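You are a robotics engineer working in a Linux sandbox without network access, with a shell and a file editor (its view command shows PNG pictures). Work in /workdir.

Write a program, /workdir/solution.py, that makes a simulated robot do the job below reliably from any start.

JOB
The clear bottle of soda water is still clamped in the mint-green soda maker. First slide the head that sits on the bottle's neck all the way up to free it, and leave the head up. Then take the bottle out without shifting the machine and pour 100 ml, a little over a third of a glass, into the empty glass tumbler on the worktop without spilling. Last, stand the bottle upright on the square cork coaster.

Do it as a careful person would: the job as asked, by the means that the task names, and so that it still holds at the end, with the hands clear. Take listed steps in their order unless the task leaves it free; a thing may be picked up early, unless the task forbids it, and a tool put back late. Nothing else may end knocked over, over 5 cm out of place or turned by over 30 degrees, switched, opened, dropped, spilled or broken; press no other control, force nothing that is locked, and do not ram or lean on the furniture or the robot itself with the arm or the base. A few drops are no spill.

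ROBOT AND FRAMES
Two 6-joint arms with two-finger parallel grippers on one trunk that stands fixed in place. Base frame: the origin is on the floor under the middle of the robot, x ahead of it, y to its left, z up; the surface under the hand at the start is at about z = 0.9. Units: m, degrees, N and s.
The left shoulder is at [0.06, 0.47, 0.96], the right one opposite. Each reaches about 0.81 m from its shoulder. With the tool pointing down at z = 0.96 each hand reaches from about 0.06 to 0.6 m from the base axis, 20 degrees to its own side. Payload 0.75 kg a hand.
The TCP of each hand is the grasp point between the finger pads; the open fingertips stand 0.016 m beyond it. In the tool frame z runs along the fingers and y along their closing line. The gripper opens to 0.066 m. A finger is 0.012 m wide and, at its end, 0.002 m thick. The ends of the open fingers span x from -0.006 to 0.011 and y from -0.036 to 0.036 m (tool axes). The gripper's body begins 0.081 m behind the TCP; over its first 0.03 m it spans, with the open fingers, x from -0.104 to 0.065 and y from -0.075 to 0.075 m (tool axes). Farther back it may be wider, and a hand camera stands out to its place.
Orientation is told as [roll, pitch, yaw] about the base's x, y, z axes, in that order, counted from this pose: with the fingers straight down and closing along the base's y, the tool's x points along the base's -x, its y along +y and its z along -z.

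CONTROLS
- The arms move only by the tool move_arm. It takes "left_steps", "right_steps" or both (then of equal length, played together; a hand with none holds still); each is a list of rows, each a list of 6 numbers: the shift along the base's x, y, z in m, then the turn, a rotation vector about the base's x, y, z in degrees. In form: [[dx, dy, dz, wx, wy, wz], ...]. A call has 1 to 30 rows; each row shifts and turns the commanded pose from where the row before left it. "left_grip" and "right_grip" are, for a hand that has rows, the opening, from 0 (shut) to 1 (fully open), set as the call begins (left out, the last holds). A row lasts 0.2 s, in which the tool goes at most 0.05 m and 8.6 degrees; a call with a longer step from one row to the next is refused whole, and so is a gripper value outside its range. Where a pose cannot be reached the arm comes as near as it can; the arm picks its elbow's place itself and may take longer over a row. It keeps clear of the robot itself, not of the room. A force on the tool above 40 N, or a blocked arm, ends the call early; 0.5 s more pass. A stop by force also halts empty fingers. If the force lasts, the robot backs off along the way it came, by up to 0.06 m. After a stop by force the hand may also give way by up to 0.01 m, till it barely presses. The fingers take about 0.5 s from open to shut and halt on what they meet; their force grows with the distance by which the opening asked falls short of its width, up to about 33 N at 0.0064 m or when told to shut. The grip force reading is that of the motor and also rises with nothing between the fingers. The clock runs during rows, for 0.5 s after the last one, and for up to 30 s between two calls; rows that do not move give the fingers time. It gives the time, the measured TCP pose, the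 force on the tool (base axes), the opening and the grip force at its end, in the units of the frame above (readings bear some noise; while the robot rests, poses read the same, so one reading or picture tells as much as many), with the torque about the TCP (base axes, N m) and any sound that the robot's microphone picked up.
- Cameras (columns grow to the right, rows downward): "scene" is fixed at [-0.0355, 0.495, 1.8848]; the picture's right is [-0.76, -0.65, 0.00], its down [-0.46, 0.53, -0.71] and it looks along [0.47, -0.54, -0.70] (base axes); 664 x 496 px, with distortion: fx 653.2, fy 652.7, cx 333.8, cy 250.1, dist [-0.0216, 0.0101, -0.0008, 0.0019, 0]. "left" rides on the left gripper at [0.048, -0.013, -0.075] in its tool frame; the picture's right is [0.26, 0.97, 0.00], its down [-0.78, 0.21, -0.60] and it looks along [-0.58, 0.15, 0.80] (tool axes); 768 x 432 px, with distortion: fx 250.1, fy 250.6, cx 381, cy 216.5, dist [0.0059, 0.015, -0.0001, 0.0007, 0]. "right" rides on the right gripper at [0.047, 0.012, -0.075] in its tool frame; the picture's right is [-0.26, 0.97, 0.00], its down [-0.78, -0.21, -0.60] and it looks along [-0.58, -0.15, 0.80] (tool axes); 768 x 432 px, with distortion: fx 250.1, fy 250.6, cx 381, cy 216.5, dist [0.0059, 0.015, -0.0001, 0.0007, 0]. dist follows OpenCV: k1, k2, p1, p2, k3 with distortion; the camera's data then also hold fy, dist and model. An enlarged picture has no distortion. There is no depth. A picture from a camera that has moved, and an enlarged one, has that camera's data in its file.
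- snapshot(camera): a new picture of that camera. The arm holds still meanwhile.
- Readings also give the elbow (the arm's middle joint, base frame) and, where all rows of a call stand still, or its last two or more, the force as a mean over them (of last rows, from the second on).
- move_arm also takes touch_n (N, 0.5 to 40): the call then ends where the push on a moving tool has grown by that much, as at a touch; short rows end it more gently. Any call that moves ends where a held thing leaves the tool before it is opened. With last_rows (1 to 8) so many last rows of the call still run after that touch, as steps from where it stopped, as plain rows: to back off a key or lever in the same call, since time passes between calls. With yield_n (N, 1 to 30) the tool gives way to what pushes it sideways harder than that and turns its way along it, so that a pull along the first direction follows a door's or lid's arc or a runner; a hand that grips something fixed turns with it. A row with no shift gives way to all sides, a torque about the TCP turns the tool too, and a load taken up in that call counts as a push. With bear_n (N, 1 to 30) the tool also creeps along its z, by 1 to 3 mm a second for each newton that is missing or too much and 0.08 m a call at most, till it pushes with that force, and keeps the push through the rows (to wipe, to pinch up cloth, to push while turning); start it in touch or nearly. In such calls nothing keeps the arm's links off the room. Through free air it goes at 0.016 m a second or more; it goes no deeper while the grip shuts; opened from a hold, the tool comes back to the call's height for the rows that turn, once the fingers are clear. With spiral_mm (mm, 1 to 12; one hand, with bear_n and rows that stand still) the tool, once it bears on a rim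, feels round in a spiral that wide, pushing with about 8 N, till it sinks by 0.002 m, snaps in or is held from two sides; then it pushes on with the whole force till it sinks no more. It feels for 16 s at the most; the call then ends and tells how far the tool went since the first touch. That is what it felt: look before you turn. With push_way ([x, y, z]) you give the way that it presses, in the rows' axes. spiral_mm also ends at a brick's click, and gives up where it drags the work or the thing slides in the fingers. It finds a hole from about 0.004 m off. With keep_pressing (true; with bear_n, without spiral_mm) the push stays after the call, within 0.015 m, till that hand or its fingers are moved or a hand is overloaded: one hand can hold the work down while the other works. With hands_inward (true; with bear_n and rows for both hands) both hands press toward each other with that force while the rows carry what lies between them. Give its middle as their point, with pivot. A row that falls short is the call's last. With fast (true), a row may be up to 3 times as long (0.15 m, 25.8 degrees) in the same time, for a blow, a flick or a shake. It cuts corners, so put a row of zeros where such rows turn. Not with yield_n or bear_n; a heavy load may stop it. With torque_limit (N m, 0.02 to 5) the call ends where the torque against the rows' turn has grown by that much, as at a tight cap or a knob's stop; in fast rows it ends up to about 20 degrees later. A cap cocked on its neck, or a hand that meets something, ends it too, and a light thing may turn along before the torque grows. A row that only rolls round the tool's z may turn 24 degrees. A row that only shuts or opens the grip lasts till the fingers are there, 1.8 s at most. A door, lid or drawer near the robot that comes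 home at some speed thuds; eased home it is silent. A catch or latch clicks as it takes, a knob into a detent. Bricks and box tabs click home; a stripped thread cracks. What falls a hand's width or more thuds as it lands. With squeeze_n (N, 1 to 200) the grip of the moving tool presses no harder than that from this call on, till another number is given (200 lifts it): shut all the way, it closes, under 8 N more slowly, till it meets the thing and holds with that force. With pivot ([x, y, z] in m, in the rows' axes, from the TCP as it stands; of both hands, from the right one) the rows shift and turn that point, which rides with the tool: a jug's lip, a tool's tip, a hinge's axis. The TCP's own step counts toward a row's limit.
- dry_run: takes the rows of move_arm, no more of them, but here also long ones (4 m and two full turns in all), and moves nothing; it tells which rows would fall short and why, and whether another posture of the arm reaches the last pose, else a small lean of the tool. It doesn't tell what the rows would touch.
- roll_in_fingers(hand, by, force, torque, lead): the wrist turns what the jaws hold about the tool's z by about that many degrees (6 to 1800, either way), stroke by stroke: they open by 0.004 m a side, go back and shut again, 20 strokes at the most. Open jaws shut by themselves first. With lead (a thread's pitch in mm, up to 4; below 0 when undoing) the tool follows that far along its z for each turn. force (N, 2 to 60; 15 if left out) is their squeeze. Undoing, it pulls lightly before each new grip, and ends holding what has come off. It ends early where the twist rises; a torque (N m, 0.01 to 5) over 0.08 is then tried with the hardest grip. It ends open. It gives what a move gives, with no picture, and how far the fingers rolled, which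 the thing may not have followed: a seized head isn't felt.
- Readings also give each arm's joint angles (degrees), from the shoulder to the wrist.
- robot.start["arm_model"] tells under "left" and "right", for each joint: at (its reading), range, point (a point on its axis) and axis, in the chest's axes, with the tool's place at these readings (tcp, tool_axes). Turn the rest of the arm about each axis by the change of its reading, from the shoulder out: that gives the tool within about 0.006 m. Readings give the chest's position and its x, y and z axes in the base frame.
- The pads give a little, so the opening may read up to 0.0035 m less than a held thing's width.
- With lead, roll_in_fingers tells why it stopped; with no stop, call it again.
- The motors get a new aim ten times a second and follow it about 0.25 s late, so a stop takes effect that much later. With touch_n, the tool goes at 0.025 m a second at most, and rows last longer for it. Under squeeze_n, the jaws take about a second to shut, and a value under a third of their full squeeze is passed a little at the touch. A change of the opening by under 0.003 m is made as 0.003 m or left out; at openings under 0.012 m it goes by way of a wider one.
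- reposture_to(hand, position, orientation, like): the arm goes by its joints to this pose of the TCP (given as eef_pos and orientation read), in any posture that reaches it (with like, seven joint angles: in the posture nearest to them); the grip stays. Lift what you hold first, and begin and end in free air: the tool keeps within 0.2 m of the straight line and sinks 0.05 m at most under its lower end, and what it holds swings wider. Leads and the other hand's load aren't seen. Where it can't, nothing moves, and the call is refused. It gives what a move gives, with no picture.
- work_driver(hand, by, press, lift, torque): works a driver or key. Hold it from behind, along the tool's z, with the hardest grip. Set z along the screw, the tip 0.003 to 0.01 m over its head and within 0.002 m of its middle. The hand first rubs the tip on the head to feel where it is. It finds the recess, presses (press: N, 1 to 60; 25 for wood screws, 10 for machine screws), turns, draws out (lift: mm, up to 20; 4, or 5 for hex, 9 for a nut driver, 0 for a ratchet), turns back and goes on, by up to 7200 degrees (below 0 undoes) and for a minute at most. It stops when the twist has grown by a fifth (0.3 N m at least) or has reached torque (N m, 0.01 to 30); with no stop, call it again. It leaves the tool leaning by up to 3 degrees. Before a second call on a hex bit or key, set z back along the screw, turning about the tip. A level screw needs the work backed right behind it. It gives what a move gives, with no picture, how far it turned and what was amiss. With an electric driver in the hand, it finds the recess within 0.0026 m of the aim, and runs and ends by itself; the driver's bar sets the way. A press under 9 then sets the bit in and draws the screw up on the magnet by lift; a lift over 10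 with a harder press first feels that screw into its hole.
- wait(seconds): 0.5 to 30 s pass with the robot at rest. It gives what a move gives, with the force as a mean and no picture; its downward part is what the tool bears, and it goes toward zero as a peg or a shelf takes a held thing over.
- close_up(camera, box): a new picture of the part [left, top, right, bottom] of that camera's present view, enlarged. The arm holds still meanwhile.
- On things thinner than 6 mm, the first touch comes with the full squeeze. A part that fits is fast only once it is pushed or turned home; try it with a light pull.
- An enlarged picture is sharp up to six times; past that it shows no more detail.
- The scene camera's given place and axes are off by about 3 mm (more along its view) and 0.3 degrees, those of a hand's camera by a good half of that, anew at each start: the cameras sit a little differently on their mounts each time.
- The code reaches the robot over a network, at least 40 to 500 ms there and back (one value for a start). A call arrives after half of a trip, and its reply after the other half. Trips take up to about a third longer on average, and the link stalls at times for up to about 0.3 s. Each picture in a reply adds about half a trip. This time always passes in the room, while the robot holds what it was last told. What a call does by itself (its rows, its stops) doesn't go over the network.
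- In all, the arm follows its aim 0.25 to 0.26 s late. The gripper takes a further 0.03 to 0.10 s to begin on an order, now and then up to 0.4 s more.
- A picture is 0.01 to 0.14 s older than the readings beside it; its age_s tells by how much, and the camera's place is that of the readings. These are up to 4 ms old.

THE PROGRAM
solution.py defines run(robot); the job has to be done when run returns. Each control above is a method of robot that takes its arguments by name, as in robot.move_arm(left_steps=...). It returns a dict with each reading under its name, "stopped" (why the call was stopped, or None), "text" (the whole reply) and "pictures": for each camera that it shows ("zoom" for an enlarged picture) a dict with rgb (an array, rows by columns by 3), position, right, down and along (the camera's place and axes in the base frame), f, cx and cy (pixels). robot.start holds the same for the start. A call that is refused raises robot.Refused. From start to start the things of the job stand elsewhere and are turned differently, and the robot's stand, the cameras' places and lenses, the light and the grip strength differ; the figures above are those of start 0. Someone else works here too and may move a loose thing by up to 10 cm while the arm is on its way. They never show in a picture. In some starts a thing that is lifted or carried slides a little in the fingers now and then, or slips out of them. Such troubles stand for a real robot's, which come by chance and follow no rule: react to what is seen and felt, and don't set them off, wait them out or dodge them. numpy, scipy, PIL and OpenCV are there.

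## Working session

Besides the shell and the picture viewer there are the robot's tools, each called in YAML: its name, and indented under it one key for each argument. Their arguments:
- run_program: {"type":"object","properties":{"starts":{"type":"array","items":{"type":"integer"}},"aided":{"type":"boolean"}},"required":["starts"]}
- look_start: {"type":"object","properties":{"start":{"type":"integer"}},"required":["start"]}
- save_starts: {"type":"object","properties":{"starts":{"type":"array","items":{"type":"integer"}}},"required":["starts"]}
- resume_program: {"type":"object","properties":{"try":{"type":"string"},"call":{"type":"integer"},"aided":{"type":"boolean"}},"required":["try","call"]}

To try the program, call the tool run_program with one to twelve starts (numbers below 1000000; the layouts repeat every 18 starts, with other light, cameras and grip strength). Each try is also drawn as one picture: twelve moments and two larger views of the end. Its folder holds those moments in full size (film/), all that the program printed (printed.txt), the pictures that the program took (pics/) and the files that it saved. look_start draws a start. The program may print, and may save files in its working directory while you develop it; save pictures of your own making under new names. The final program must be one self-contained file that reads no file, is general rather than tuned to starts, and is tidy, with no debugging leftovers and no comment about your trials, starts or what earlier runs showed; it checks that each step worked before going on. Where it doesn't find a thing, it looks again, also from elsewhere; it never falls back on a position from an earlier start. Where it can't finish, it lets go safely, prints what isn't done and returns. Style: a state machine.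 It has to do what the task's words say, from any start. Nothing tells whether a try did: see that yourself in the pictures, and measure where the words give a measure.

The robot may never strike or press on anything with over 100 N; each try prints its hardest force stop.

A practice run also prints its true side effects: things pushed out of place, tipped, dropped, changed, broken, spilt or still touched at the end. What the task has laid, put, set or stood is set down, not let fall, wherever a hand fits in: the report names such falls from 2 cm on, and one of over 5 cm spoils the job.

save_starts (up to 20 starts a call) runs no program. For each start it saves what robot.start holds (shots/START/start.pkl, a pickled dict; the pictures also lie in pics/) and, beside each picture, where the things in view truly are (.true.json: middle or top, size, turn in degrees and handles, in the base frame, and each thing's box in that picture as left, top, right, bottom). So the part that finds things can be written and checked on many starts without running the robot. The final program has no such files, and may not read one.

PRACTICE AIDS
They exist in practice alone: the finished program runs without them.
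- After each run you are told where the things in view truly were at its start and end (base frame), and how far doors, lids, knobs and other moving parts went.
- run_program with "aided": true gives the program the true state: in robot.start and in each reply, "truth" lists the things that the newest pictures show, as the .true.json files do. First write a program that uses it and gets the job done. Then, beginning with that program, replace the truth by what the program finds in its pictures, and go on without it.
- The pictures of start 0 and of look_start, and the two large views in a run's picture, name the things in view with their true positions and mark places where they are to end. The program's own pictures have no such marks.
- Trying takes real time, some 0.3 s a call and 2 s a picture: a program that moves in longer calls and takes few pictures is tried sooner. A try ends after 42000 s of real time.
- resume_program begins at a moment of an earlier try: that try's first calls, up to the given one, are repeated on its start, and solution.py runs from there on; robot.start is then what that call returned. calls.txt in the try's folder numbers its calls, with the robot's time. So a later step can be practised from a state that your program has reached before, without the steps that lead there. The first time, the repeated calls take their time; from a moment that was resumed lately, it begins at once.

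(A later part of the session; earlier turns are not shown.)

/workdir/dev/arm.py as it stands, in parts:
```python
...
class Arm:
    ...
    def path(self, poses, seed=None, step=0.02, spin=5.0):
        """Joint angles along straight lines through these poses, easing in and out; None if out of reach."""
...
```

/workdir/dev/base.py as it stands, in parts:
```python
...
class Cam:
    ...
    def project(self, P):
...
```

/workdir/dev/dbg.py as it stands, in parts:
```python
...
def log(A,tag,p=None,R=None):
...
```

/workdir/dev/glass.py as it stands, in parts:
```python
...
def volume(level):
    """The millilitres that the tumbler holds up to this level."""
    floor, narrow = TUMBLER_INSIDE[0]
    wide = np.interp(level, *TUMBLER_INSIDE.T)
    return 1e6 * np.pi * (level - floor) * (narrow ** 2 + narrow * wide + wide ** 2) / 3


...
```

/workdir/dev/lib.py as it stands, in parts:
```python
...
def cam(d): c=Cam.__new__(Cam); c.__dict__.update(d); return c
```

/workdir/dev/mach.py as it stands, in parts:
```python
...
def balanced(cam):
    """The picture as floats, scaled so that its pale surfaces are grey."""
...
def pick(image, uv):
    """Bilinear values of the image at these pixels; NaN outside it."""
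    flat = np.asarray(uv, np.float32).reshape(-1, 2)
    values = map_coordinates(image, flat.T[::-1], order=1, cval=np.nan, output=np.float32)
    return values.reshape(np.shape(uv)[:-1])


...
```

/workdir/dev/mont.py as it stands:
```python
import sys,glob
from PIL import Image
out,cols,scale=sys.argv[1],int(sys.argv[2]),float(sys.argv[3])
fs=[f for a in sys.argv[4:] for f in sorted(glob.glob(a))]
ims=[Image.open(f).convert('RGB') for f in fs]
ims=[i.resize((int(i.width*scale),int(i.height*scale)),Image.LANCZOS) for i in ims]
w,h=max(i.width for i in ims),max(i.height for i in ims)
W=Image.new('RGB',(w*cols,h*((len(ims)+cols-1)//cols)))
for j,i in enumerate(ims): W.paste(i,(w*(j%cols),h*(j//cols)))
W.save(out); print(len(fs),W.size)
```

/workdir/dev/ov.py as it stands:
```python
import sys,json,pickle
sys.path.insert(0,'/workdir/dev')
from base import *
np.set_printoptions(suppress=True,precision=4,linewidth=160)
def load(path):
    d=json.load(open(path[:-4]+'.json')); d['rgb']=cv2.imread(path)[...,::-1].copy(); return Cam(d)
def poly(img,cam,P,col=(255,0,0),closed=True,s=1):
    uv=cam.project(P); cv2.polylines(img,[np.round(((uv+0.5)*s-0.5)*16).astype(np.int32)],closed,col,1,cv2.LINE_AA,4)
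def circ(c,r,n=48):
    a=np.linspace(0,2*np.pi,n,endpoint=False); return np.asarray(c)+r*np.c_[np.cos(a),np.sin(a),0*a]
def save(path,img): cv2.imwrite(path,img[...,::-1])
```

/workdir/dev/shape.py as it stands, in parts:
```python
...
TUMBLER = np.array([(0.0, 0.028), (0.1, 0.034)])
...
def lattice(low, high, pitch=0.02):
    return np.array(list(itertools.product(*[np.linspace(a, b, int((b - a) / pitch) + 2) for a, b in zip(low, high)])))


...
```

View /workdir/runs/020_start1/film.png

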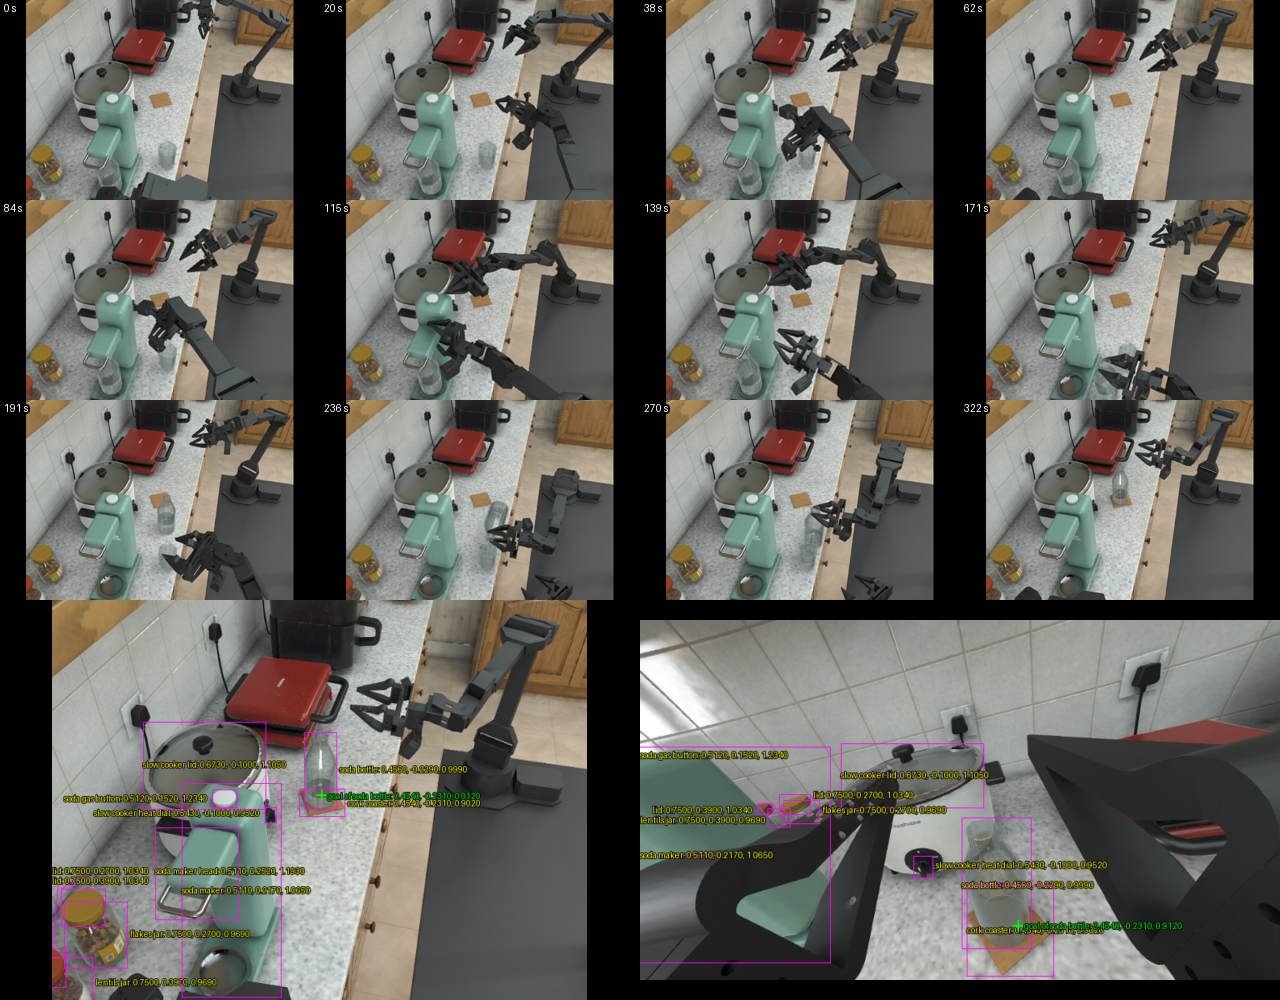

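```bash
cd /workdir; sed -n '32,38p' runs/020_start1/calls.txt; cp solution.py dev/last_full.py; cat > solution.py <<'E'
def run(robot):
    robot.move_arm(left_steps=[[0,0,0.02,0,0,0]]*2+[[-0.03,-0.012,0.0,0,0,0]]*5)
    robot.wait(seconds=1)
    robot.snapshot(camera='left')
    robot.close_up(camera='left',box=[230,10,530,178])
E
```

```text
32 66.4 s move_arm
33 71.8 s move_arm
34 75.0 s move_arm
35 76.6 s move_arm
36 78.8 s move_arm
37 81.8 s move_arm
38 84.2 s move_arm
```

resume_program:
  try: "runs/020_start1"
  call: 163

```text
start 1: the program ran to its end; ended at 325 s after 4 calls; force stops 0; side effects: tumbler was pushed out of place; picture: runs/021_start1/film.png
truly, at the start (base frame, m): soda maker head middle [0.511, 0.25, 1.139], slid to 0.055 (shut 0.0, open 0.055); soda bottle middle [0.511, 0.265, 1.01], turned 90.0 degrees; tumbler middle [0.343, 0.12, 0.95], turned -27.0 degrees; cork coaster middle [0.454, -0.231, 0.902], turned -60.0 degrees; kitchen scale tare button middle [0.374, 0.355, 0.919], slid to -0.0 (shut 0.0, open 0.002); kitchen scale middle [0.46, 0.41, 0.909], turned -90.0 degrees; sandwich press switch middle [0.529, -0.66, 0.928], turned to -7.0 degrees (shut -7.0, open 7.0); sandwich press plate middle [0.643, -0.55, 0.993], turned to -0.0 degrees (shut 0.0, open 100.0); soda gas button middle [0.511, 0.15, 1.234], slid to -0.0 (shut 0.0, open 0.003); soda maker middle [0.511, 0.215, 1.065], turned -180.0 degrees; sandwich press middle [0.666, -0.55, 0.934], turned -90.0 degrees; stand mixer beater middle [0.55, 0.8, 1.031], turned to 0.0 degrees (shut 0.0, open 180.0); mixer bowl middle [0.55, 0.782, 1.016], turned -90.0 degrees
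truly, at the end (base frame, m): soda maker head middle [0.511, 0.252, 1.193], slid to 0.0011 (shut 0.0, open 0.055); soda bottle middle [0.456, -0.229, 0.999], turned 45.0 degrees; tumbler middle [0.442, 0.452, 0.968], turned -43.0 degrees; cork coaster middle [0.454, -0.231, 0.902], turned -60.0 degrees; kitchen scale tare button middle [0.374, 0.356, 0.919], slid to -0.0 (shut 0.0, open 0.002); kitchen scale middle [0.46, 0.411, 0.909], turned -90.0 degrees; slow cooker heat dial middle [0.543, -0.1, 0.952], turned to 210.0 degrees (shut 210.0, open 0.0); soda maker middle [0.511, 0.217, 1.065], turned -179.0 degrees; slow cooker lid middle [0.673, -0.1, 1.105], turned -90.0 degrees; soda gas button middle [0.512, 0.152, 1.234], slid to -0.0 (shut 0.0, open 0.003); slow cooker middle [0.673, -0.1, 0.99], turned -90.0 degrees
truly, parts that move: soda maker head slides from 0 (shut) to 55 (open) mm: 55 at the start, 1 to 55 on the way, 1.1 at the end; kitchen scale tare button slides from 0 (shut) to 2 (open) mm: -0 at the start, -0 to -0 on the way, -0 at the end; sandwich press switch turns from -7 (shut) to 7 (open) degrees: -7 at the start, -7 to -7 on the way, -7 at the end; sandwich press plate turns from 0 (shut) to 100 (open) degrees: -0 at the start, -0 to -0 on the way, -0 at the end; soda gas button slides from 0 (shut) to 3 (open) mm: -0 at the start, -0 to -0 on the way, -0 at the end; stand mixer beater turns from 0 (shut) to 180 (open) degrees: 0 at the start, 0 to 0 on the way, 0 at the end; slow cooker heat dial turns from 210 (shut) to 0 (open) degrees: 210 at the start, 210 to 210 on the way, 210 at the end; napkin drawer slides from 0 (shut) to 350 (open) mm: 0 at the start, 0 to 0 on the way, 0 at the end
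```

resume_program:
  try: "runs/020_start1"
  call: 35

```text
start 1: the program ran to its end; ended at 80 s after 4 calls; force stops 0; side effects: tumbler was pushed out of place; tumbler is still touched; picture: runs/022_start1/film.png
truly, at the start (base frame, m): soda maker head middle [0.511, 0.25, 1.139], slid to 0.055 (shut 0.0, open 0.055); soda bottle middle [0.511, 0.265, 1.01], turned 90.0 degrees; tumbler middle [0.343, 0.12, 0.95], turned -27.0 degrees; cork coaster middle [0.454, -0.231, 0.902], turned -60.0 degrees; kitchen scale tare button middle [0.374, 0.355, 0.919], slid to -0.0 (shut 0.0, open 0.002); kitchen scale middle [0.46, 0.41, 0.909], turned -90.0 degrees; sandwich press switch middle [0.529, -0.66, 0.928], turned to -7.0 degrees (shut -7.0, open 7.0); sandwich press plate middle [0.643, -0.55, 0.993], turned to -0.0 degrees (shut 0.0, open 100.0); soda gas button middle [0.511, 0.15, 1.234], slid to -0.0 (shut 0.0, open 0.003); soda maker middle [0.511, 0.215, 1.065], turned -180.0 degrees; sandwich press middle [0.666, -0.55, 0.934], turned -90.0 degrees; stand mixer beater middle [0.55, 0.8, 1.031], turned to 0.0 degrees (shut 0.0, open 180.0); mixer bowl middle [0.55, 0.782, 1.016], turned -90.0 degrees
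truly, at the end (base frame, m): soda maker head middle [0.511, 0.25, 1.139], slid to 0.055 (shut 0.0, open 0.055); soda bottle middle [0.511, 0.265, 1.01], turned 90.0 degrees; tumbler middle [0.186, 0.069, 0.973], turned -40.0 degrees; cork coaster middle [0.454, -0.231, 0.902], turned -60.0 degrees; soda maker middle [0.511, 0.215, 1.065], turned -180.0 degrees; kitchen scale tare button middle [0.374, 0.355, 0.919], slid to -0.0 (shut 0.0, open 0.002); slow cooker heat dial middle [0.543, -0.1, 0.952], turned to 210.0 degrees (shut 210.0, open 0.0); soda gas button middle [0.511, 0.15, 1.234], slid to -0.0 (shut 0.0, open 0.003); slow cooker lid middle [0.673, -0.1, 1.105], turned -90.0 degrees; napkin drawer middle [0.498, 0.19, 0.749], slid to 0.0 (shut 0.0, open 0.35); slow cooker middle [0.673, -0.1, 0.99], turned -90.0 degrees; kitchen scale middle [0.46, 0.41, 0.909], turned -90.0 degrees
truly, parts that move: soda maker head slides from 0 (shut) to 55 (open) mm: 55 at the start, 55 to 55 on the way, 55 at the end; kitchen scale tare button slides from 0 (shut) to 2 (open) mm: -0 at the start, -0 to -0 on the way, -0 at the end; sandwich press switch turns from -7 (shut) to 7 (open) degrees: -7 at the start, -7 to -7 on the way, -7 at the end; sandwich press plate turns from 0 (shut) to 100 (open) degrees: -0 at the start, -0 to -0 on the way, -0 at the end; soda gas button slides from 0 (shut) to 3 (open) mm: -0 at the start, -0 to -0 on the way, -0 at the end; stand mixer beater turns from 0 (shut) to 180 (open) degrees: 0 at the start, 0 to 0 on the way, 0 at the end; slow cooker heat dial turns from 210 (shut) to 0 (open) degrees: 210 at the start, 210 to 210 on the way, 210 at the end; napkin drawer slides from 0 (shut) to 350 (open) mm: 0 at the start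, 0 to 0 on the way, 0 at the end
```

```bash
cd /workdir; sed -n '24,32p' runs/020_start1/calls.txt; ls runs/021_start1/pics; python dev/mont.py pics/a.png 2 1 'runs/021_start1/pics/1*_left.png' 'runs/021_start1/pics/1*_zoom.png'; cat solution.py | head
```

```text
24 55.2 s move_arm
25 57.1 s move_arm
26 59.3 s move_arm
27 61.9 s wait
28 61.9 s close_up
29 62.1 s snapshot
30 62.3 s close_up
31 64.4 s move_arm
32 66.4 s move_arm
200_left.json
200_left.png
201_zoom.json
201_zoom.png
def run(robot):
    robot.move_arm(left_steps=[[0,0,0.02,0,0,0]]*2+[[-0.03,-0.012,0.0,0,0,0]]*5)
    robot.wait(seconds=1)
    robot.snapshot(camera='left')
    robot.close_up(camera='left',box=[230,10,530,178])Traceback (most recent call last):
  File "/workdir/dev/mont.py", line 7, in <module>
    w,h=max(i.width for i in ims),max(i.height for i in ims)
        ~~~^^^^^^^^^^^^^^^^^^^^^^
ValueError: max() iterable argument is empty
```

```bash
cd /workdir; python dev/mont.py pics/a.png 2 1 'runs/021_start1/pics/*.png'; ls -l --time-style=full-iso runs/021_start1 runs/022_start1 | cut -c30-
```

```text
2 (1536, 435)


309 1970-01-01 00:00:00.000000000 +0000 calls.txt
096 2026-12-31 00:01:58.724921885 +0000 film
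218 1970-01-01 00:00:00.000000000 +0000 film.png
096 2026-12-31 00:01:42.405691268 +0000 pics
  0 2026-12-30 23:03:23.959615366 +0000 printed.txt
212 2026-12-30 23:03:23.669433579 +0000 solution.py



721 1970-01-01 00:00:00.000000000 +0000 calls.txt
096 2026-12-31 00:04:54.980929320 +0000 film
953 1970-01-01 00:00:00.000000000 +0000 film.png
096 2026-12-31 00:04:30.172347374 +0000 pics
  0 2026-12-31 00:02:40.669603542 +0000 printed.txt
212 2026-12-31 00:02:40.405617043 +0000 solution.py
```

resume_program:
  try: "runs/020_start1"
  call: 27

```text
start 1: the program ran to its end; ended at 66 s after 4 calls; force stops 0; side effects: tumbler was pushed out of place; picture: runs/023_start1/film.png
truly, at the start (base frame, m): soda maker head middle [0.511, 0.25, 1.139], slid to 0.055 (shut 0.0, open 0.055); soda bottle middle [0.511, 0.265, 1.01], turned 90.0 degrees; tumbler middle [0.343, 0.12, 0.95], turned -27.0 degrees; cork coaster middle [0.454, -0.231, 0.902], turned -60.0 degrees; kitchen scale tare button middle [0.374, 0.355, 0.919], slid to -0.0 (shut 0.0, open 0.002); kitchen scale middle [0.46, 0.41, 0.909], turned -90.0 degrees; sandwich press switch middle [0.529, -0.66, 0.928], turned to -7.0 degrees (shut -7.0, open 7.0); sandwich press plate middle [0.643, -0.55, 0.993], turned to -0.0 degrees (shut 0.0, open 100.0); soda gas button middle [0.511, 0.15, 1.234], slid to -0.0 (shut 0.0, open 0.003); soda maker middle [0.511, 0.215, 1.065], turned -180.0 degrees; sandwich press middle [0.666, -0.55, 0.934], turned -90.0 degrees; stand mixer beater middle [0.55, 0.8, 1.031], turned to 0.0 degrees (shut 0.0, open 180.0); mixer bowl middle [0.55, 0.782, 1.016], turned -90.0 degrees
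truly, at the end (base frame, m): soda maker head middle [0.511, 0.25, 1.139], slid to 0.055 (shut 0.0, open 0.055); soda bottle middle [0.511, 0.265, 1.01], turned 90.0 degrees; tumbler middle [0.439, 0.455, 0.968], turned -37.0 degrees; cork coaster middle [0.454, -0.231, 0.902], turned -60.0 degrees; kitchen scale tare button middle [0.374, 0.355, 0.919], slid to -0.0 (shut 0.0, open 0.002); kitchen scale middle [0.46, 0.41, 0.909], turned -90.0 degrees; slow cooker heat dial middle [0.543, -0.1, 0.952], turned to 210.0 degrees (shut 210.0, open 0.0); soda maker middle [0.511, 0.215, 1.065], turned -180.0 degrees; soda gas button middle [0.511, 0.15, 1.234], slid to -0.0 (shut 0.0, open 0.003); slow cooker lid middle [0.673, -0.1, 1.105], turned -90.0 degrees; slow cooker middle [0.673, -0.1, 0.99], turned -90.0 degrees; lid middle [0.75, 0.39, 1.034], turned -90.0 degrees
truly, parts that move: soda maker head slides from 0 (shut) to 55 (open) mm: 55 at the start, 55 to 55 on the way, 55 at the end; kitchen scale tare button slides from 0 (shut) to 2 (open) mm: -0 at the start, -0 to -0 on the way, -0 at the end; sandwich press switch turns from -7 (shut) to 7 (open) degrees: -7 at the start, -7 to -7 on the way, -7 at the end; sandwich press plate turns from 0 (shut) to 100 (open) degrees: -0 at the start, -0 to -0 on the way, -0 at the end; soda gas button slides from 0 (shut) to 3 (open) mm: -0 at the start, -0 to -0 on the way, -0 at the end; stand mixer beater turns from 0 (shut) to 180 (open) degrees: 0 at the start, 0 to 0 on the way, 0 at the end; slow cooker heat dial turns from 210 (shut) to 0 (open) degrees: 210 at the start, 210 to 210 on the way, 210 at the end; napkin drawer slides from 0 (shut) to 350 (open) mm: 0 at the start, 0 to 0 on the way, 0 at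 the end
```

```bash
cd /workdir; for r in runs/016* runs/019* runs/020* runs/021* runs/022* runs/023*; do echo $r $(stat -c '%y' $r/solution.py | cut -c6-19) $(stat -c '%y' $r/film | cut -c6-19); done; python dev/mont.py pics/a.png 2 1 'runs/021_start1/pics/*.png' 'runs/023_start1/pics/*.png'; ls -l --time-style=full-iso runs/020_start1/state* | cut -c30-; nproc
```

```text
runs/016_start0 12-30 18:49:01 12-30 19:00:11
runs/019_start0 12-30 21:53:52 12-30 22:22:35
runs/019_start1 12-30 21:53:52 12-30 22:23:18
runs/020_start1 12-30 22:31:12 12-30 23:00:14
runs/021_start1 12-30 23:03:23 12-31 00:01:58
runs/022_start1 12-31 00:02:40 12-31 00:04:54
runs/023_start1 12-31 00:15:15 12-31 00:16:51
4 (1536, 870)
0816 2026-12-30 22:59:53.488764761 +0000 runs/020_start1/state_DONE.pkl
7302 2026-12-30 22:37:12.612707362 +0000 runs/020_start1/state_PARK.pkl
1405 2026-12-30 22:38:07.268709667 +0000 runs/020_start1/state_PICK_UP.pkl
4491 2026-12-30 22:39:10.648712340 +0000 runs/020_start1/state_POUR.pkl
5401 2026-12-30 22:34:15.496699891 +0000 runs/020_start1/state_RAISE_HEAD.pkl
2501 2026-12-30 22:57:26.180758548 +0000 runs/020_start1/state_STAND.pkl
0681 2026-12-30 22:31:13.580692218 +0000 runs/020_start1/state_SURVEY.pkl
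2343 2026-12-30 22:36:19.120705105 +0000 runs/020_start1/state_TAKE_OUT.pkl
2
```

View /workdir/pics/a.png

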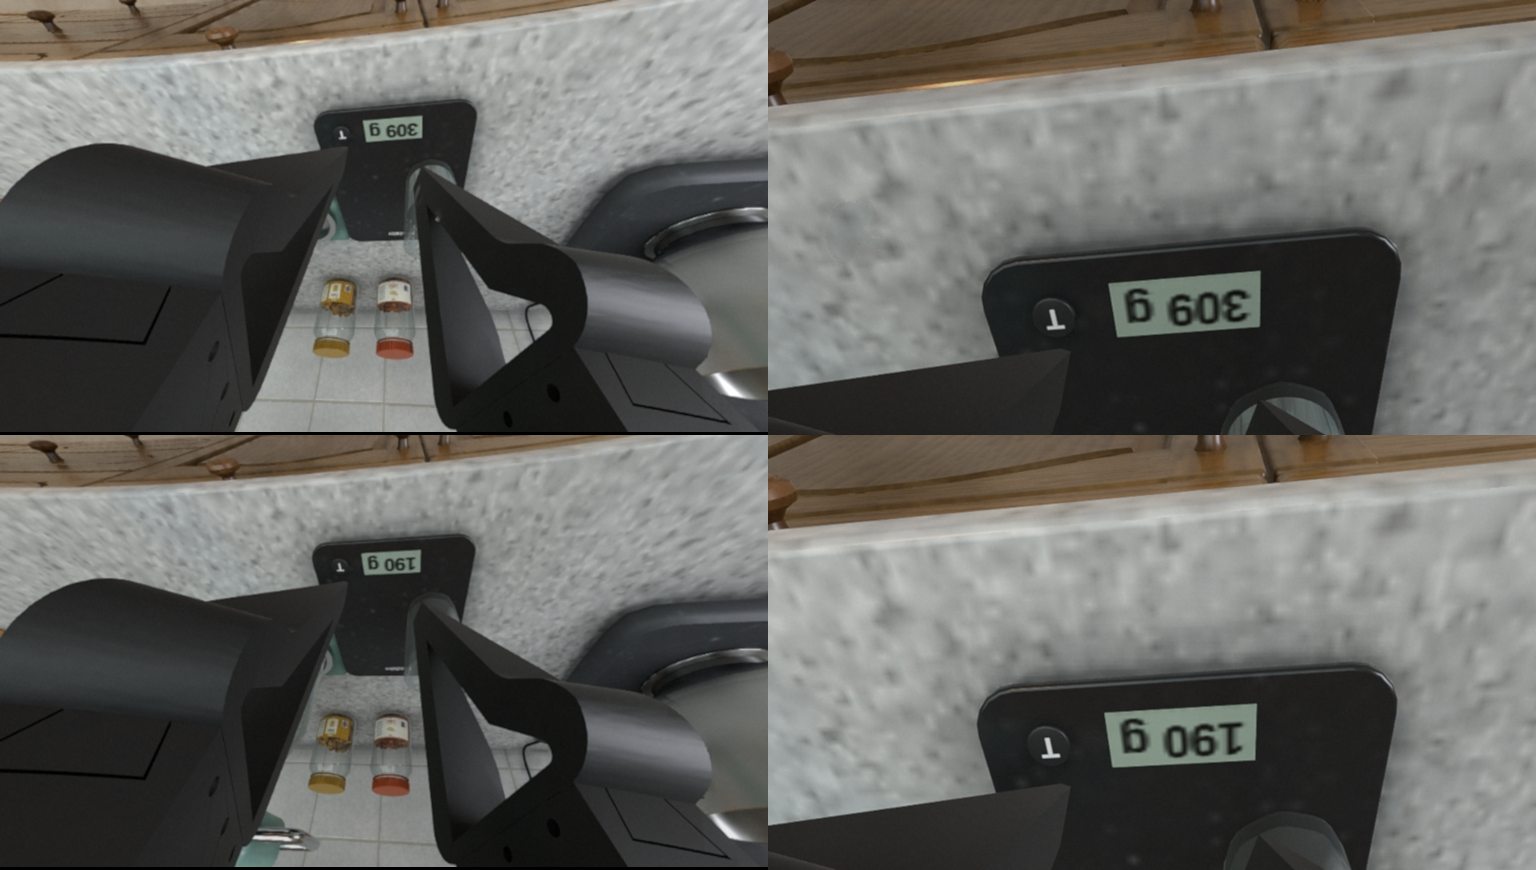

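```bash
cd /workdir; for r in runs/011* runs/015* runs/013*; do echo $r $(stat -c '%y' $r/solution.py | cut -c6-19) $(stat -c '%y' $r/film | cut -c6-19) $(tail -1 $r/calls.txt); done; ls -l --time-style=full-iso runs/020_start1/pics/1[3-7]*.png | cut -c30- | head -20; sed -n '105,140p' runs/020_start1/calls.txt | tr '\n' ';'
```

```text
runs/011_start12 12-30 14:25:47 12-30 14:28:35 44 65.0 s move_arm
runs/011_start13 12-30 14:25:47 12-30 14:27:58 25 37.8 s move_arm
runs/011_start3 12-30 14:25:47 12-30 14:29:03 50 69.2 s move_arm
runs/011_start4 12-30 14:26:20 12-30 14:38:45 41 69.5 s snapshot
runs/011_start7 12-30 14:26:20 12-30 14:28:26 24 36.7 s move_arm
runs/011_start8 12-30 14:25:46 12-30 14:27:45 24 32.8 s move_arm
runs/015_start7 12-30 18:35:02 12-30 18:38:33 42 90.3 s move_arm
runs/015_start8 12-30 18:35:02 12-30 18:38:13 42 88.9 s snapshot
runs/013_start7 12-30 18:16:53 12-30 18:20:23 51 88.7 s move_arm
runs/013_start8 12-30 18:16:52 12-30 18:21:56 59 96.0 s snapshot
84 1970-01-01 00:00:00.000000000 +0000 runs/020_start1/pics/130_zoom.png
31 1970-01-01 00:00:00.000000000 +0000 runs/020_start1/pics/132_zoom.png
11 1970-01-01 00:00:00.000000000 +0000 runs/020_start1/pics/134_left.png
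58 1970-01-01 00:00:00.000000000 +0000 runs/020_start1/pics/135_zoom.png
06 1970-01-01 00:00:00.000000000 +0000 runs/020_start1/pics/138_zoom.png
69 1970-01-01 00:00:00.000000000 +0000 runs/020_start1/pics/141_zoom.png
61 1970-01-01 00:00:00.000000000 +0000 runs/020_start1/pics/144_zoom.png
20 1970-01-01 00:00:00.000000000 +0000 runs/020_start1/pics/148_zoom.png
76 1970-01-01 00:00:00.000000000 +0000 runs/020_start1/pics/151_zoom.png
81 1970-01-01 00:00:00.000000000 +0000 runs/020_start1/pics/154_zoom.png
48 1970-01-01 00:00:00.000000000 +0000 runs/020_start1/pics/158_zoom.png
63 1970-01-01 00:00:00.000000000 +0000 runs/020_start1/pics/161_zoom.png
03 1970-01-01 00:00:00.000000000 +0000 runs/020_start1/pics/164_zoom.png
65 1970-01-01 00:00:00.000000000 +0000 runs/020_start1/pics/167_zoom.png
98 1970-01-01 00:00:00.000000000 +0000 runs/020_start1/pics/168_zoom.png
67 1970-01-01 00:00:00.000000000 +0000 runs/020_start1/pics/169_scene.png
93 1970-01-01 00:00:00.000000000 +0000 runs/020_start1/pics/171_zoom.png
105 210.8 s close_up;106 213.7 s move_arm;107 213.8 s close_up;108 217.7 s move_arm;109 217.8 s snapshot;110 218.6 s close_up;111 224.3 s move_arm;112 224.3 s close_up;113 226.2 s move_arm;114 228.3 s wait;115 228.3 s close_up;116 230.2 s move_arm;117 232.3 s wait;118 232.4 s close_up;119 234.2 s move_arm;120 236.3 s wait;121 236.4 s close_up;122 238.6 s move_arm;123 240.7 s wait;124 240.8 s close_up;125 241.8 s move_arm;126 243.9 s wait;127 244.0 s close_up;128 246.0 s move_arm;129 250.6 s wait;130 250.7 s close_up;131 251.8 s move_arm;132 256.3 s wait;133 256.4 s close_up;134 258.3 s move_arm;135 262.9 s wait;136 262.9 s close_up;137 269.0 s move_arm;138 269.1 s close_up;139 269.2 s close_up;140 269.9 s snapshot;
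```

```bash
cd /workdir; cp dev/last_full.py solution.py
cat dev/lib.py; cat > dev/v3.py <<'E'
import json,numpy as np
from PIL import Image
W=Image.new('RGB',(6*300,3*330))
for s in range(18):
    d=json.load(open(f'shots/{s}/pics/000_scene.true.json')); d=d if isinstance(d,list) else d.get('things',d)
    t=[t for t in d if t['name']=='tumbler'][0]; b=t.get('box')
    im=Image.open(f'shots/{s}/pics/000_scene.png').convert('RGB')
    cx,cy=(b[0]+b[2])//2,(b[1]+b[3])//2
    W.paste(im.crop((cx-50,cy-55,cx+50,cy+55)).resize((300,330),Image.BICUBIC),(300*(s%6),330*(s//6)))
W.save('pics/a.png')
E
python dev/v3.py
```

```text
import sys,glob,os; sys.path.insert(0,'/workdir/dev')
from ov import *
for f in ('reg','mach','shape','glass','arm'): exec(open(f'/workdir/dev/{f}.py').read())
def cam(d): c=Cam.__new__(Cam); c.__dict__.update(d); return c
```

View /workdir/pics/a.png

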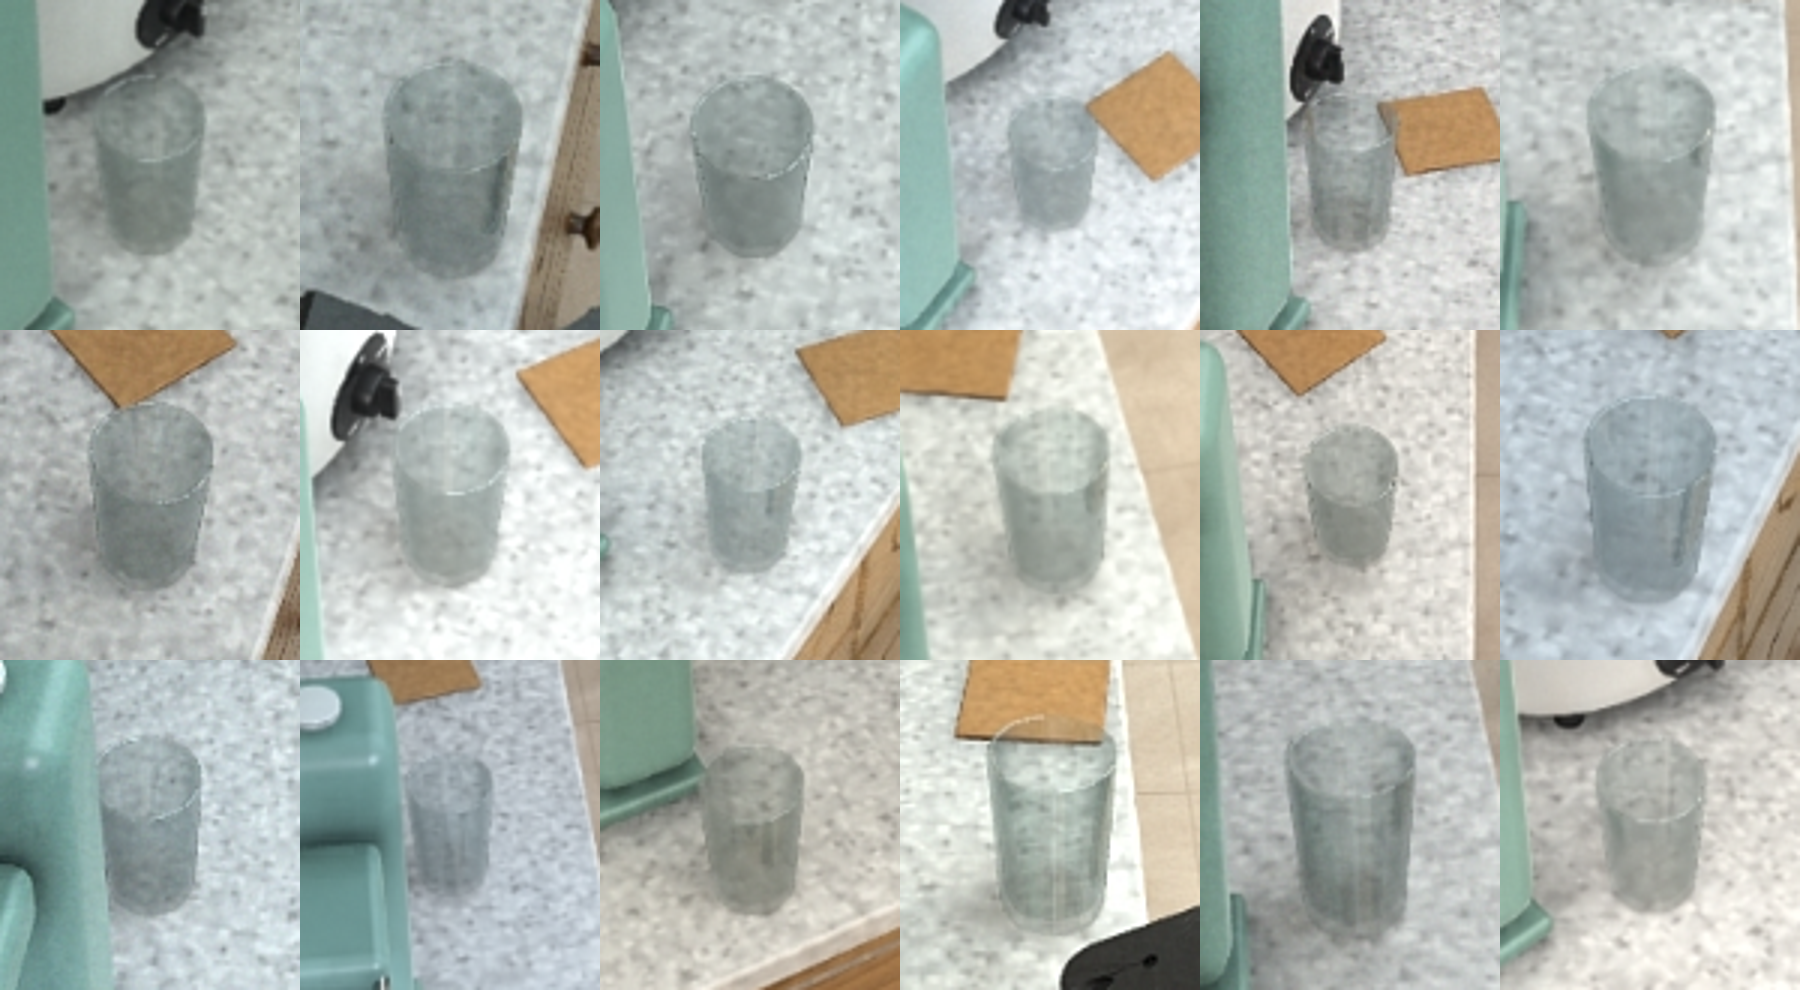

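save_starts:
  starts: [1018,1019,1020,1021,1022,1023,1024,1025,1026,1027,1028,1029,1030,1031,1032,1033,1034,1035,1036,1037]

```text
shots/1018: start.pkl, pics/000_scene.true.json, pics/000_right.true.json, pics/000_left.true.json
shots/1019: start.pkl, pics/000_scene.true.json, pics/000_right.true.json, pics/000_left.true.json
shots/1020: start.pkl, pics/000_scene.true.json, pics/000_right.true.json, pics/000_left.true.json
shots/1021: start.pkl, pics/000_scene.true.json, pics/000_right.true.json, pics/000_left.true.json
shots/1022: start.pkl, pics/000_scene.true.json, pics/000_right.true.json, pics/000_left.true.json
shots/1023: start.pkl, pics/000_scene.true.json, pics/000_right.true.json, pics/000_left.true.json
shots/1024: start.pkl, pics/000_scene.true.json, pics/000_right.true.json, pics/000_left.true.json
shots/1025: start.pkl, pics/000_scene.true.json, pics/000_right.true.json, pics/000_left.true.json
shots/1026: start.pkl, pics/000_scene.true.json, pics/000_right.true.json, pics/000_left.true.json
shots/1027: start.pkl, pics/000_scene.true.json, pics/000_right.true.json, pics/000_left.true.json
shots/1028: start.pkl, pics/000_scene.true.json, pics/000_right.true.json, pics/000_left.true.json
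shots/1029: start.pkl, pics/000_scene.true.json, pics/000_right.true.json, pics/000_left.true.json
shots/1030: start.pkl, pics/000_scene.true.json, pics/000_right.true.json, pics/000_left.true.json
shots/1031: start.pkl, pics/000_scene.true.json, pics/000_right.true.json, pics/000_left.true.json
shots/1032: start.pkl, pics/000_scene.true.json, pics/000_right.true.json, pics/000_left.true.json
shots/1033: start.pkl, pics/000_scene.true.json, pics/000_right.true.json, pics/000_left.true.json
shots/1034: start.pkl, pics/000_scene.true.json, pics/000_right.true.json, pics/000_left.true.json
shots/1035: start.pkl, pics/000_scene.true.json, pics/000_right.true.json, pics/000_left.true.json
shots/1036: start.pkl, pics/000_scene.true.json, pics/000_right.true.json, pics/000_left.true.json
shots/1037: start.pkl, pics/000_scene.true.json, pics/000_right.true.json, pics/000_left.true.json
```

```bash
cd /workdir; cat dev/ov.py; cat > dev/find.py <<'E'


def silhouettes(cam, feet, profile):
    """The outline of an upright vessel at each of these feet, as a closed chain of pixels."""
    heights = np.linspace(0, profile[-1, 0], int(profile[-1, 0] / 0.008))
    radii = np.interp(heights, *profile.T)
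    away = cam.pos - feet
    edge = np.arccos(np.clip((radii + np.gradient(radii, heights) * (away[:, 2:] - heights)) / np.hypot(away[:, :1], away[:, 1:2]), -1, 1))
    round_ = np.linspace(-1, 1, 12)[1:-1]
    angles = np.arctan2(away[:, 1:2], away[:, :1]) + np.hstack([edge[:, :1] * round_, edge, np.pi + (np.pi - edge[:, -1:]) * round_, -edge[:, ::-1]])
    heights = np.r_[0 * round_, heights, 0 * round_ + heights[-1], heights[::-1]]
    radii = np.interp(heights, *profile.T)
    return cam.project(feet[:, None] + np.stack([radii * np.cos(angles), radii * np.sin(angles), heights + 0 * angles], -1))


def both_sides(chains, gap):
    """The pixels so far inside and outside these closed chains."""
    along = np.roll(chains, -1, -2) - np.roll(chains, 1, -2)
    normals = along[..., ::-1] * [1, -1] / (np.linalg.norm(along, axis=-1, keepdims=True) + 1e-9)
    normals *= np.sign(((chains - chains.mean(-2, keepdims=True)) * normals).sum((-2, -1), keepdims=True))
    return chains - gap * normals, chains + gap * normals
E
cat > dev/t12.py <<'E'
exec(open('/workdir/dev/lib.py').read()); exec(open('/workdir/dev/find.py').read())
import json,pickle
def truth(s):
    d=json.load(open(f'/workdir/shots/{s}/pics/000_scene.true.json')); d=d if isinstance(d,list) else d.get('things',d)
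    return {t['name']:t for t in d}
def scene(s): return Cam(pickle.load(open(f'/workdir/shots/{s}/start.pkl','rb'))['pictures']['scene'])
STARTS=sorted(int(os.path.basename(p)) for p in glob.glob('/workdir/shots/*'))
np.set_printoptions(suppress=True,precision=3,linewidth=200)
if __name__=='__main__' and len(sys.argv)>1 and sys.argv[1]=='stat':
  for s in STARTS[:18]:
    c=scene(s); T=truth(s); f=np.r_[T['tumbler']['centre'][:2],.9]
    px=c.K[0,0]/np.linalg.norm(f-c.pos)
    L=np.log(cv2.GaussianBlur(c.rgb.astype(np.float32),(0,0),0.0018*px)+10)
    feet=f+lattice((-.016,-.016,0),(.016,.016,0),.001); i,o=both_sides(silhouettes(c,feet,TUMBLER),0.003*px)
    d=np.stack([pick(L[...,k],o)-pick(L[...,k],i) for k in range(3)],-1)
    b=np.clip(d[...,0],-.15,.15).mean(1).argmax(); d=d[b]
    col=pick(L[...,0],c.project(np.array([T['cork coaster']['centre']]))),
    k=c.project(np.array(T['cork coaster']['centre'])).astype(int); bal=balanced(c)[k[1],k[0]]
    print(s,round(px),(feet[b]-f)[:2]*1000,'R',np.percentile(d[:,0],[10,50,90]),'R-G',np.percentile(d[:,0]-d[:,1],[10,50,90]),'R-B',np.percentile(d[:,0]-d[:,2],[10,50,90]),bal.round(),np.log(bal[0]/bal[1:]))
E
python dev/t12.py stat
```

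```text
import sys,json,pickle
sys.path.insert(0,'/workdir/dev')
from base import *
np.set_printoptions(suppress=True,precision=4,linewidth=160)
def load(path):
    d=json.load(open(path[:-4]+'.json')); d['rgb']=cv2.imread(path)[...,::-1].copy(); return Cam(d)
def poly(img,cam,P,col=(255,0,0),closed=True,s=1):
    uv=cam.project(P); cv2.polylines(img,[np.round(((uv+0.5)*s-0.5)*16).astype(np.int32)],closed,col,1,cv2.LINE_AA,4)
def circ(c,r,n=48):
    a=np.linspace(0,2*np.pi,n,endpoint=False); return np.asarray(c)+r*np.c_[np.cos(a),np.sin(a),0*a]
def save(path,img): cv2.imwrite(path,img[...,::-1])
0 523 [ 2.424 -5.333] R [0.03  0.172 0.254] R-G [0.012 0.025 0.032] R-B [0.002 0.015 0.026] [161. 120.  81.] [0.293 0.69 ]
1 622 [0.485 3.394] R [0.115 0.213 0.404] R-G [0.014 0.024 0.036] R-B [0.004 0.02  0.03 ] [152. 113.  74.] [0.297 0.715]
2 563 [ 2.424 -5.333] R [0.096 0.207 0.26 ] R-G [0.013 0.026 0.035] R-B [0.006 0.019 0.029] [173. 130.  87.] [0.289 0.685]
3 427 [-0.485 -0.485] R [0.105 0.141 0.217] R-G [0.015 0.021 0.032] R-B [0.01  0.02  0.033] [202. 153. 103.] [0.278 0.67 ]
4 448 [ 2.424 -8.242] R [0.035 0.165 0.252] R-G [-0.002  0.016  0.111] R-B [-0.017  0.009  0.241] [185. 140.  94.] [0.279 0.676]
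5 586 [4.364 0.485] R [0.093 0.163 0.245] R-G [0.011 0.02  0.039] R-B [0.003 0.015 0.032] [184. 138.  93.] [0.283 0.683]
6 569 [-0.485 -1.455] R [0.114 0.173 0.248] R-G [0.013 0.025 0.04 ] R-B [0.004 0.021 0.04 ] [157. 118.  79.] [0.288 0.69 ]
7 545 [5.333 1.455] R [0.075 0.164 0.226] R-G [0.007 0.022 0.031] R-B [-0.002  0.016  0.028] [212. 162. 110.] [0.266 0.656]
8 456 [-10.182  10.182] R [0.118 0.169 0.24 ] R-G [0.01  0.022 0.032] R-B [0.01  0.02  0.029] [185. 140.  92.] [0.279 0.697]
9 542 [-1.455  3.394] R [0.111 0.183 0.252] R-G [0.011 0.019 0.031] R-B [0.001 0.013 0.026] [183. 139.  91.] [0.276 0.692]
10 442 [ 0.485 10.182] R [0.11  0.198 0.246] R-G [0.013 0.02  0.031] R-B [0.005 0.01  0.024] [177. 133.  87.] [0.284 0.709]
11 599 [-0.485 -5.333] R [0.123 0.175 0.26 ] R-G [0.004 0.022 0.035] R-B [-0.017  0.02   0.035] [171. 132.  89.] [0.262 0.652]
12 521 [-1.455 -1.455] R [0.101 0.191 0.245] R-G [-0.052  0.014  0.026] R-B [-0.028  0.012  0.025] [177. 132.  89.] [0.288 0.682]
13 413 [-1.455  4.364] R [0.063 0.138 0.218] R-G [0.008 0.019 0.025] R-B [0.005 0.019 0.028] [156. 122.  83.] [0.252 0.629]
14 486 [ 6.303 -8.242] R [0.055 0.156 0.221] R-G [0.004 0.017 0.023] R-B [-0.009  0.01   0.017] [171. 129.  86.] [0.277 0.689]
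15 600 [-3.394  4.364] R [0.085 0.213 0.337] R-G [0.006 0.025 0.044] R-B [-0.011  0.014  0.075] [202. 154. 103.] [0.273 0.67 ]
16 604 [-1.455  5.333] R [0.113 0.191 0.333] R-G [0.005 0.017 0.048] R-B [-0.001  0.01   0.035] [142. 111.  79.] [0.246 0.588]
17 515 [ 0.485 -3.394] R [0.092 0.171 0.221] R-G [0.007 0.021 0.028] R-B [0.002 0.016 0.024] [191. 146.  99.] [0.269 0.659]
```

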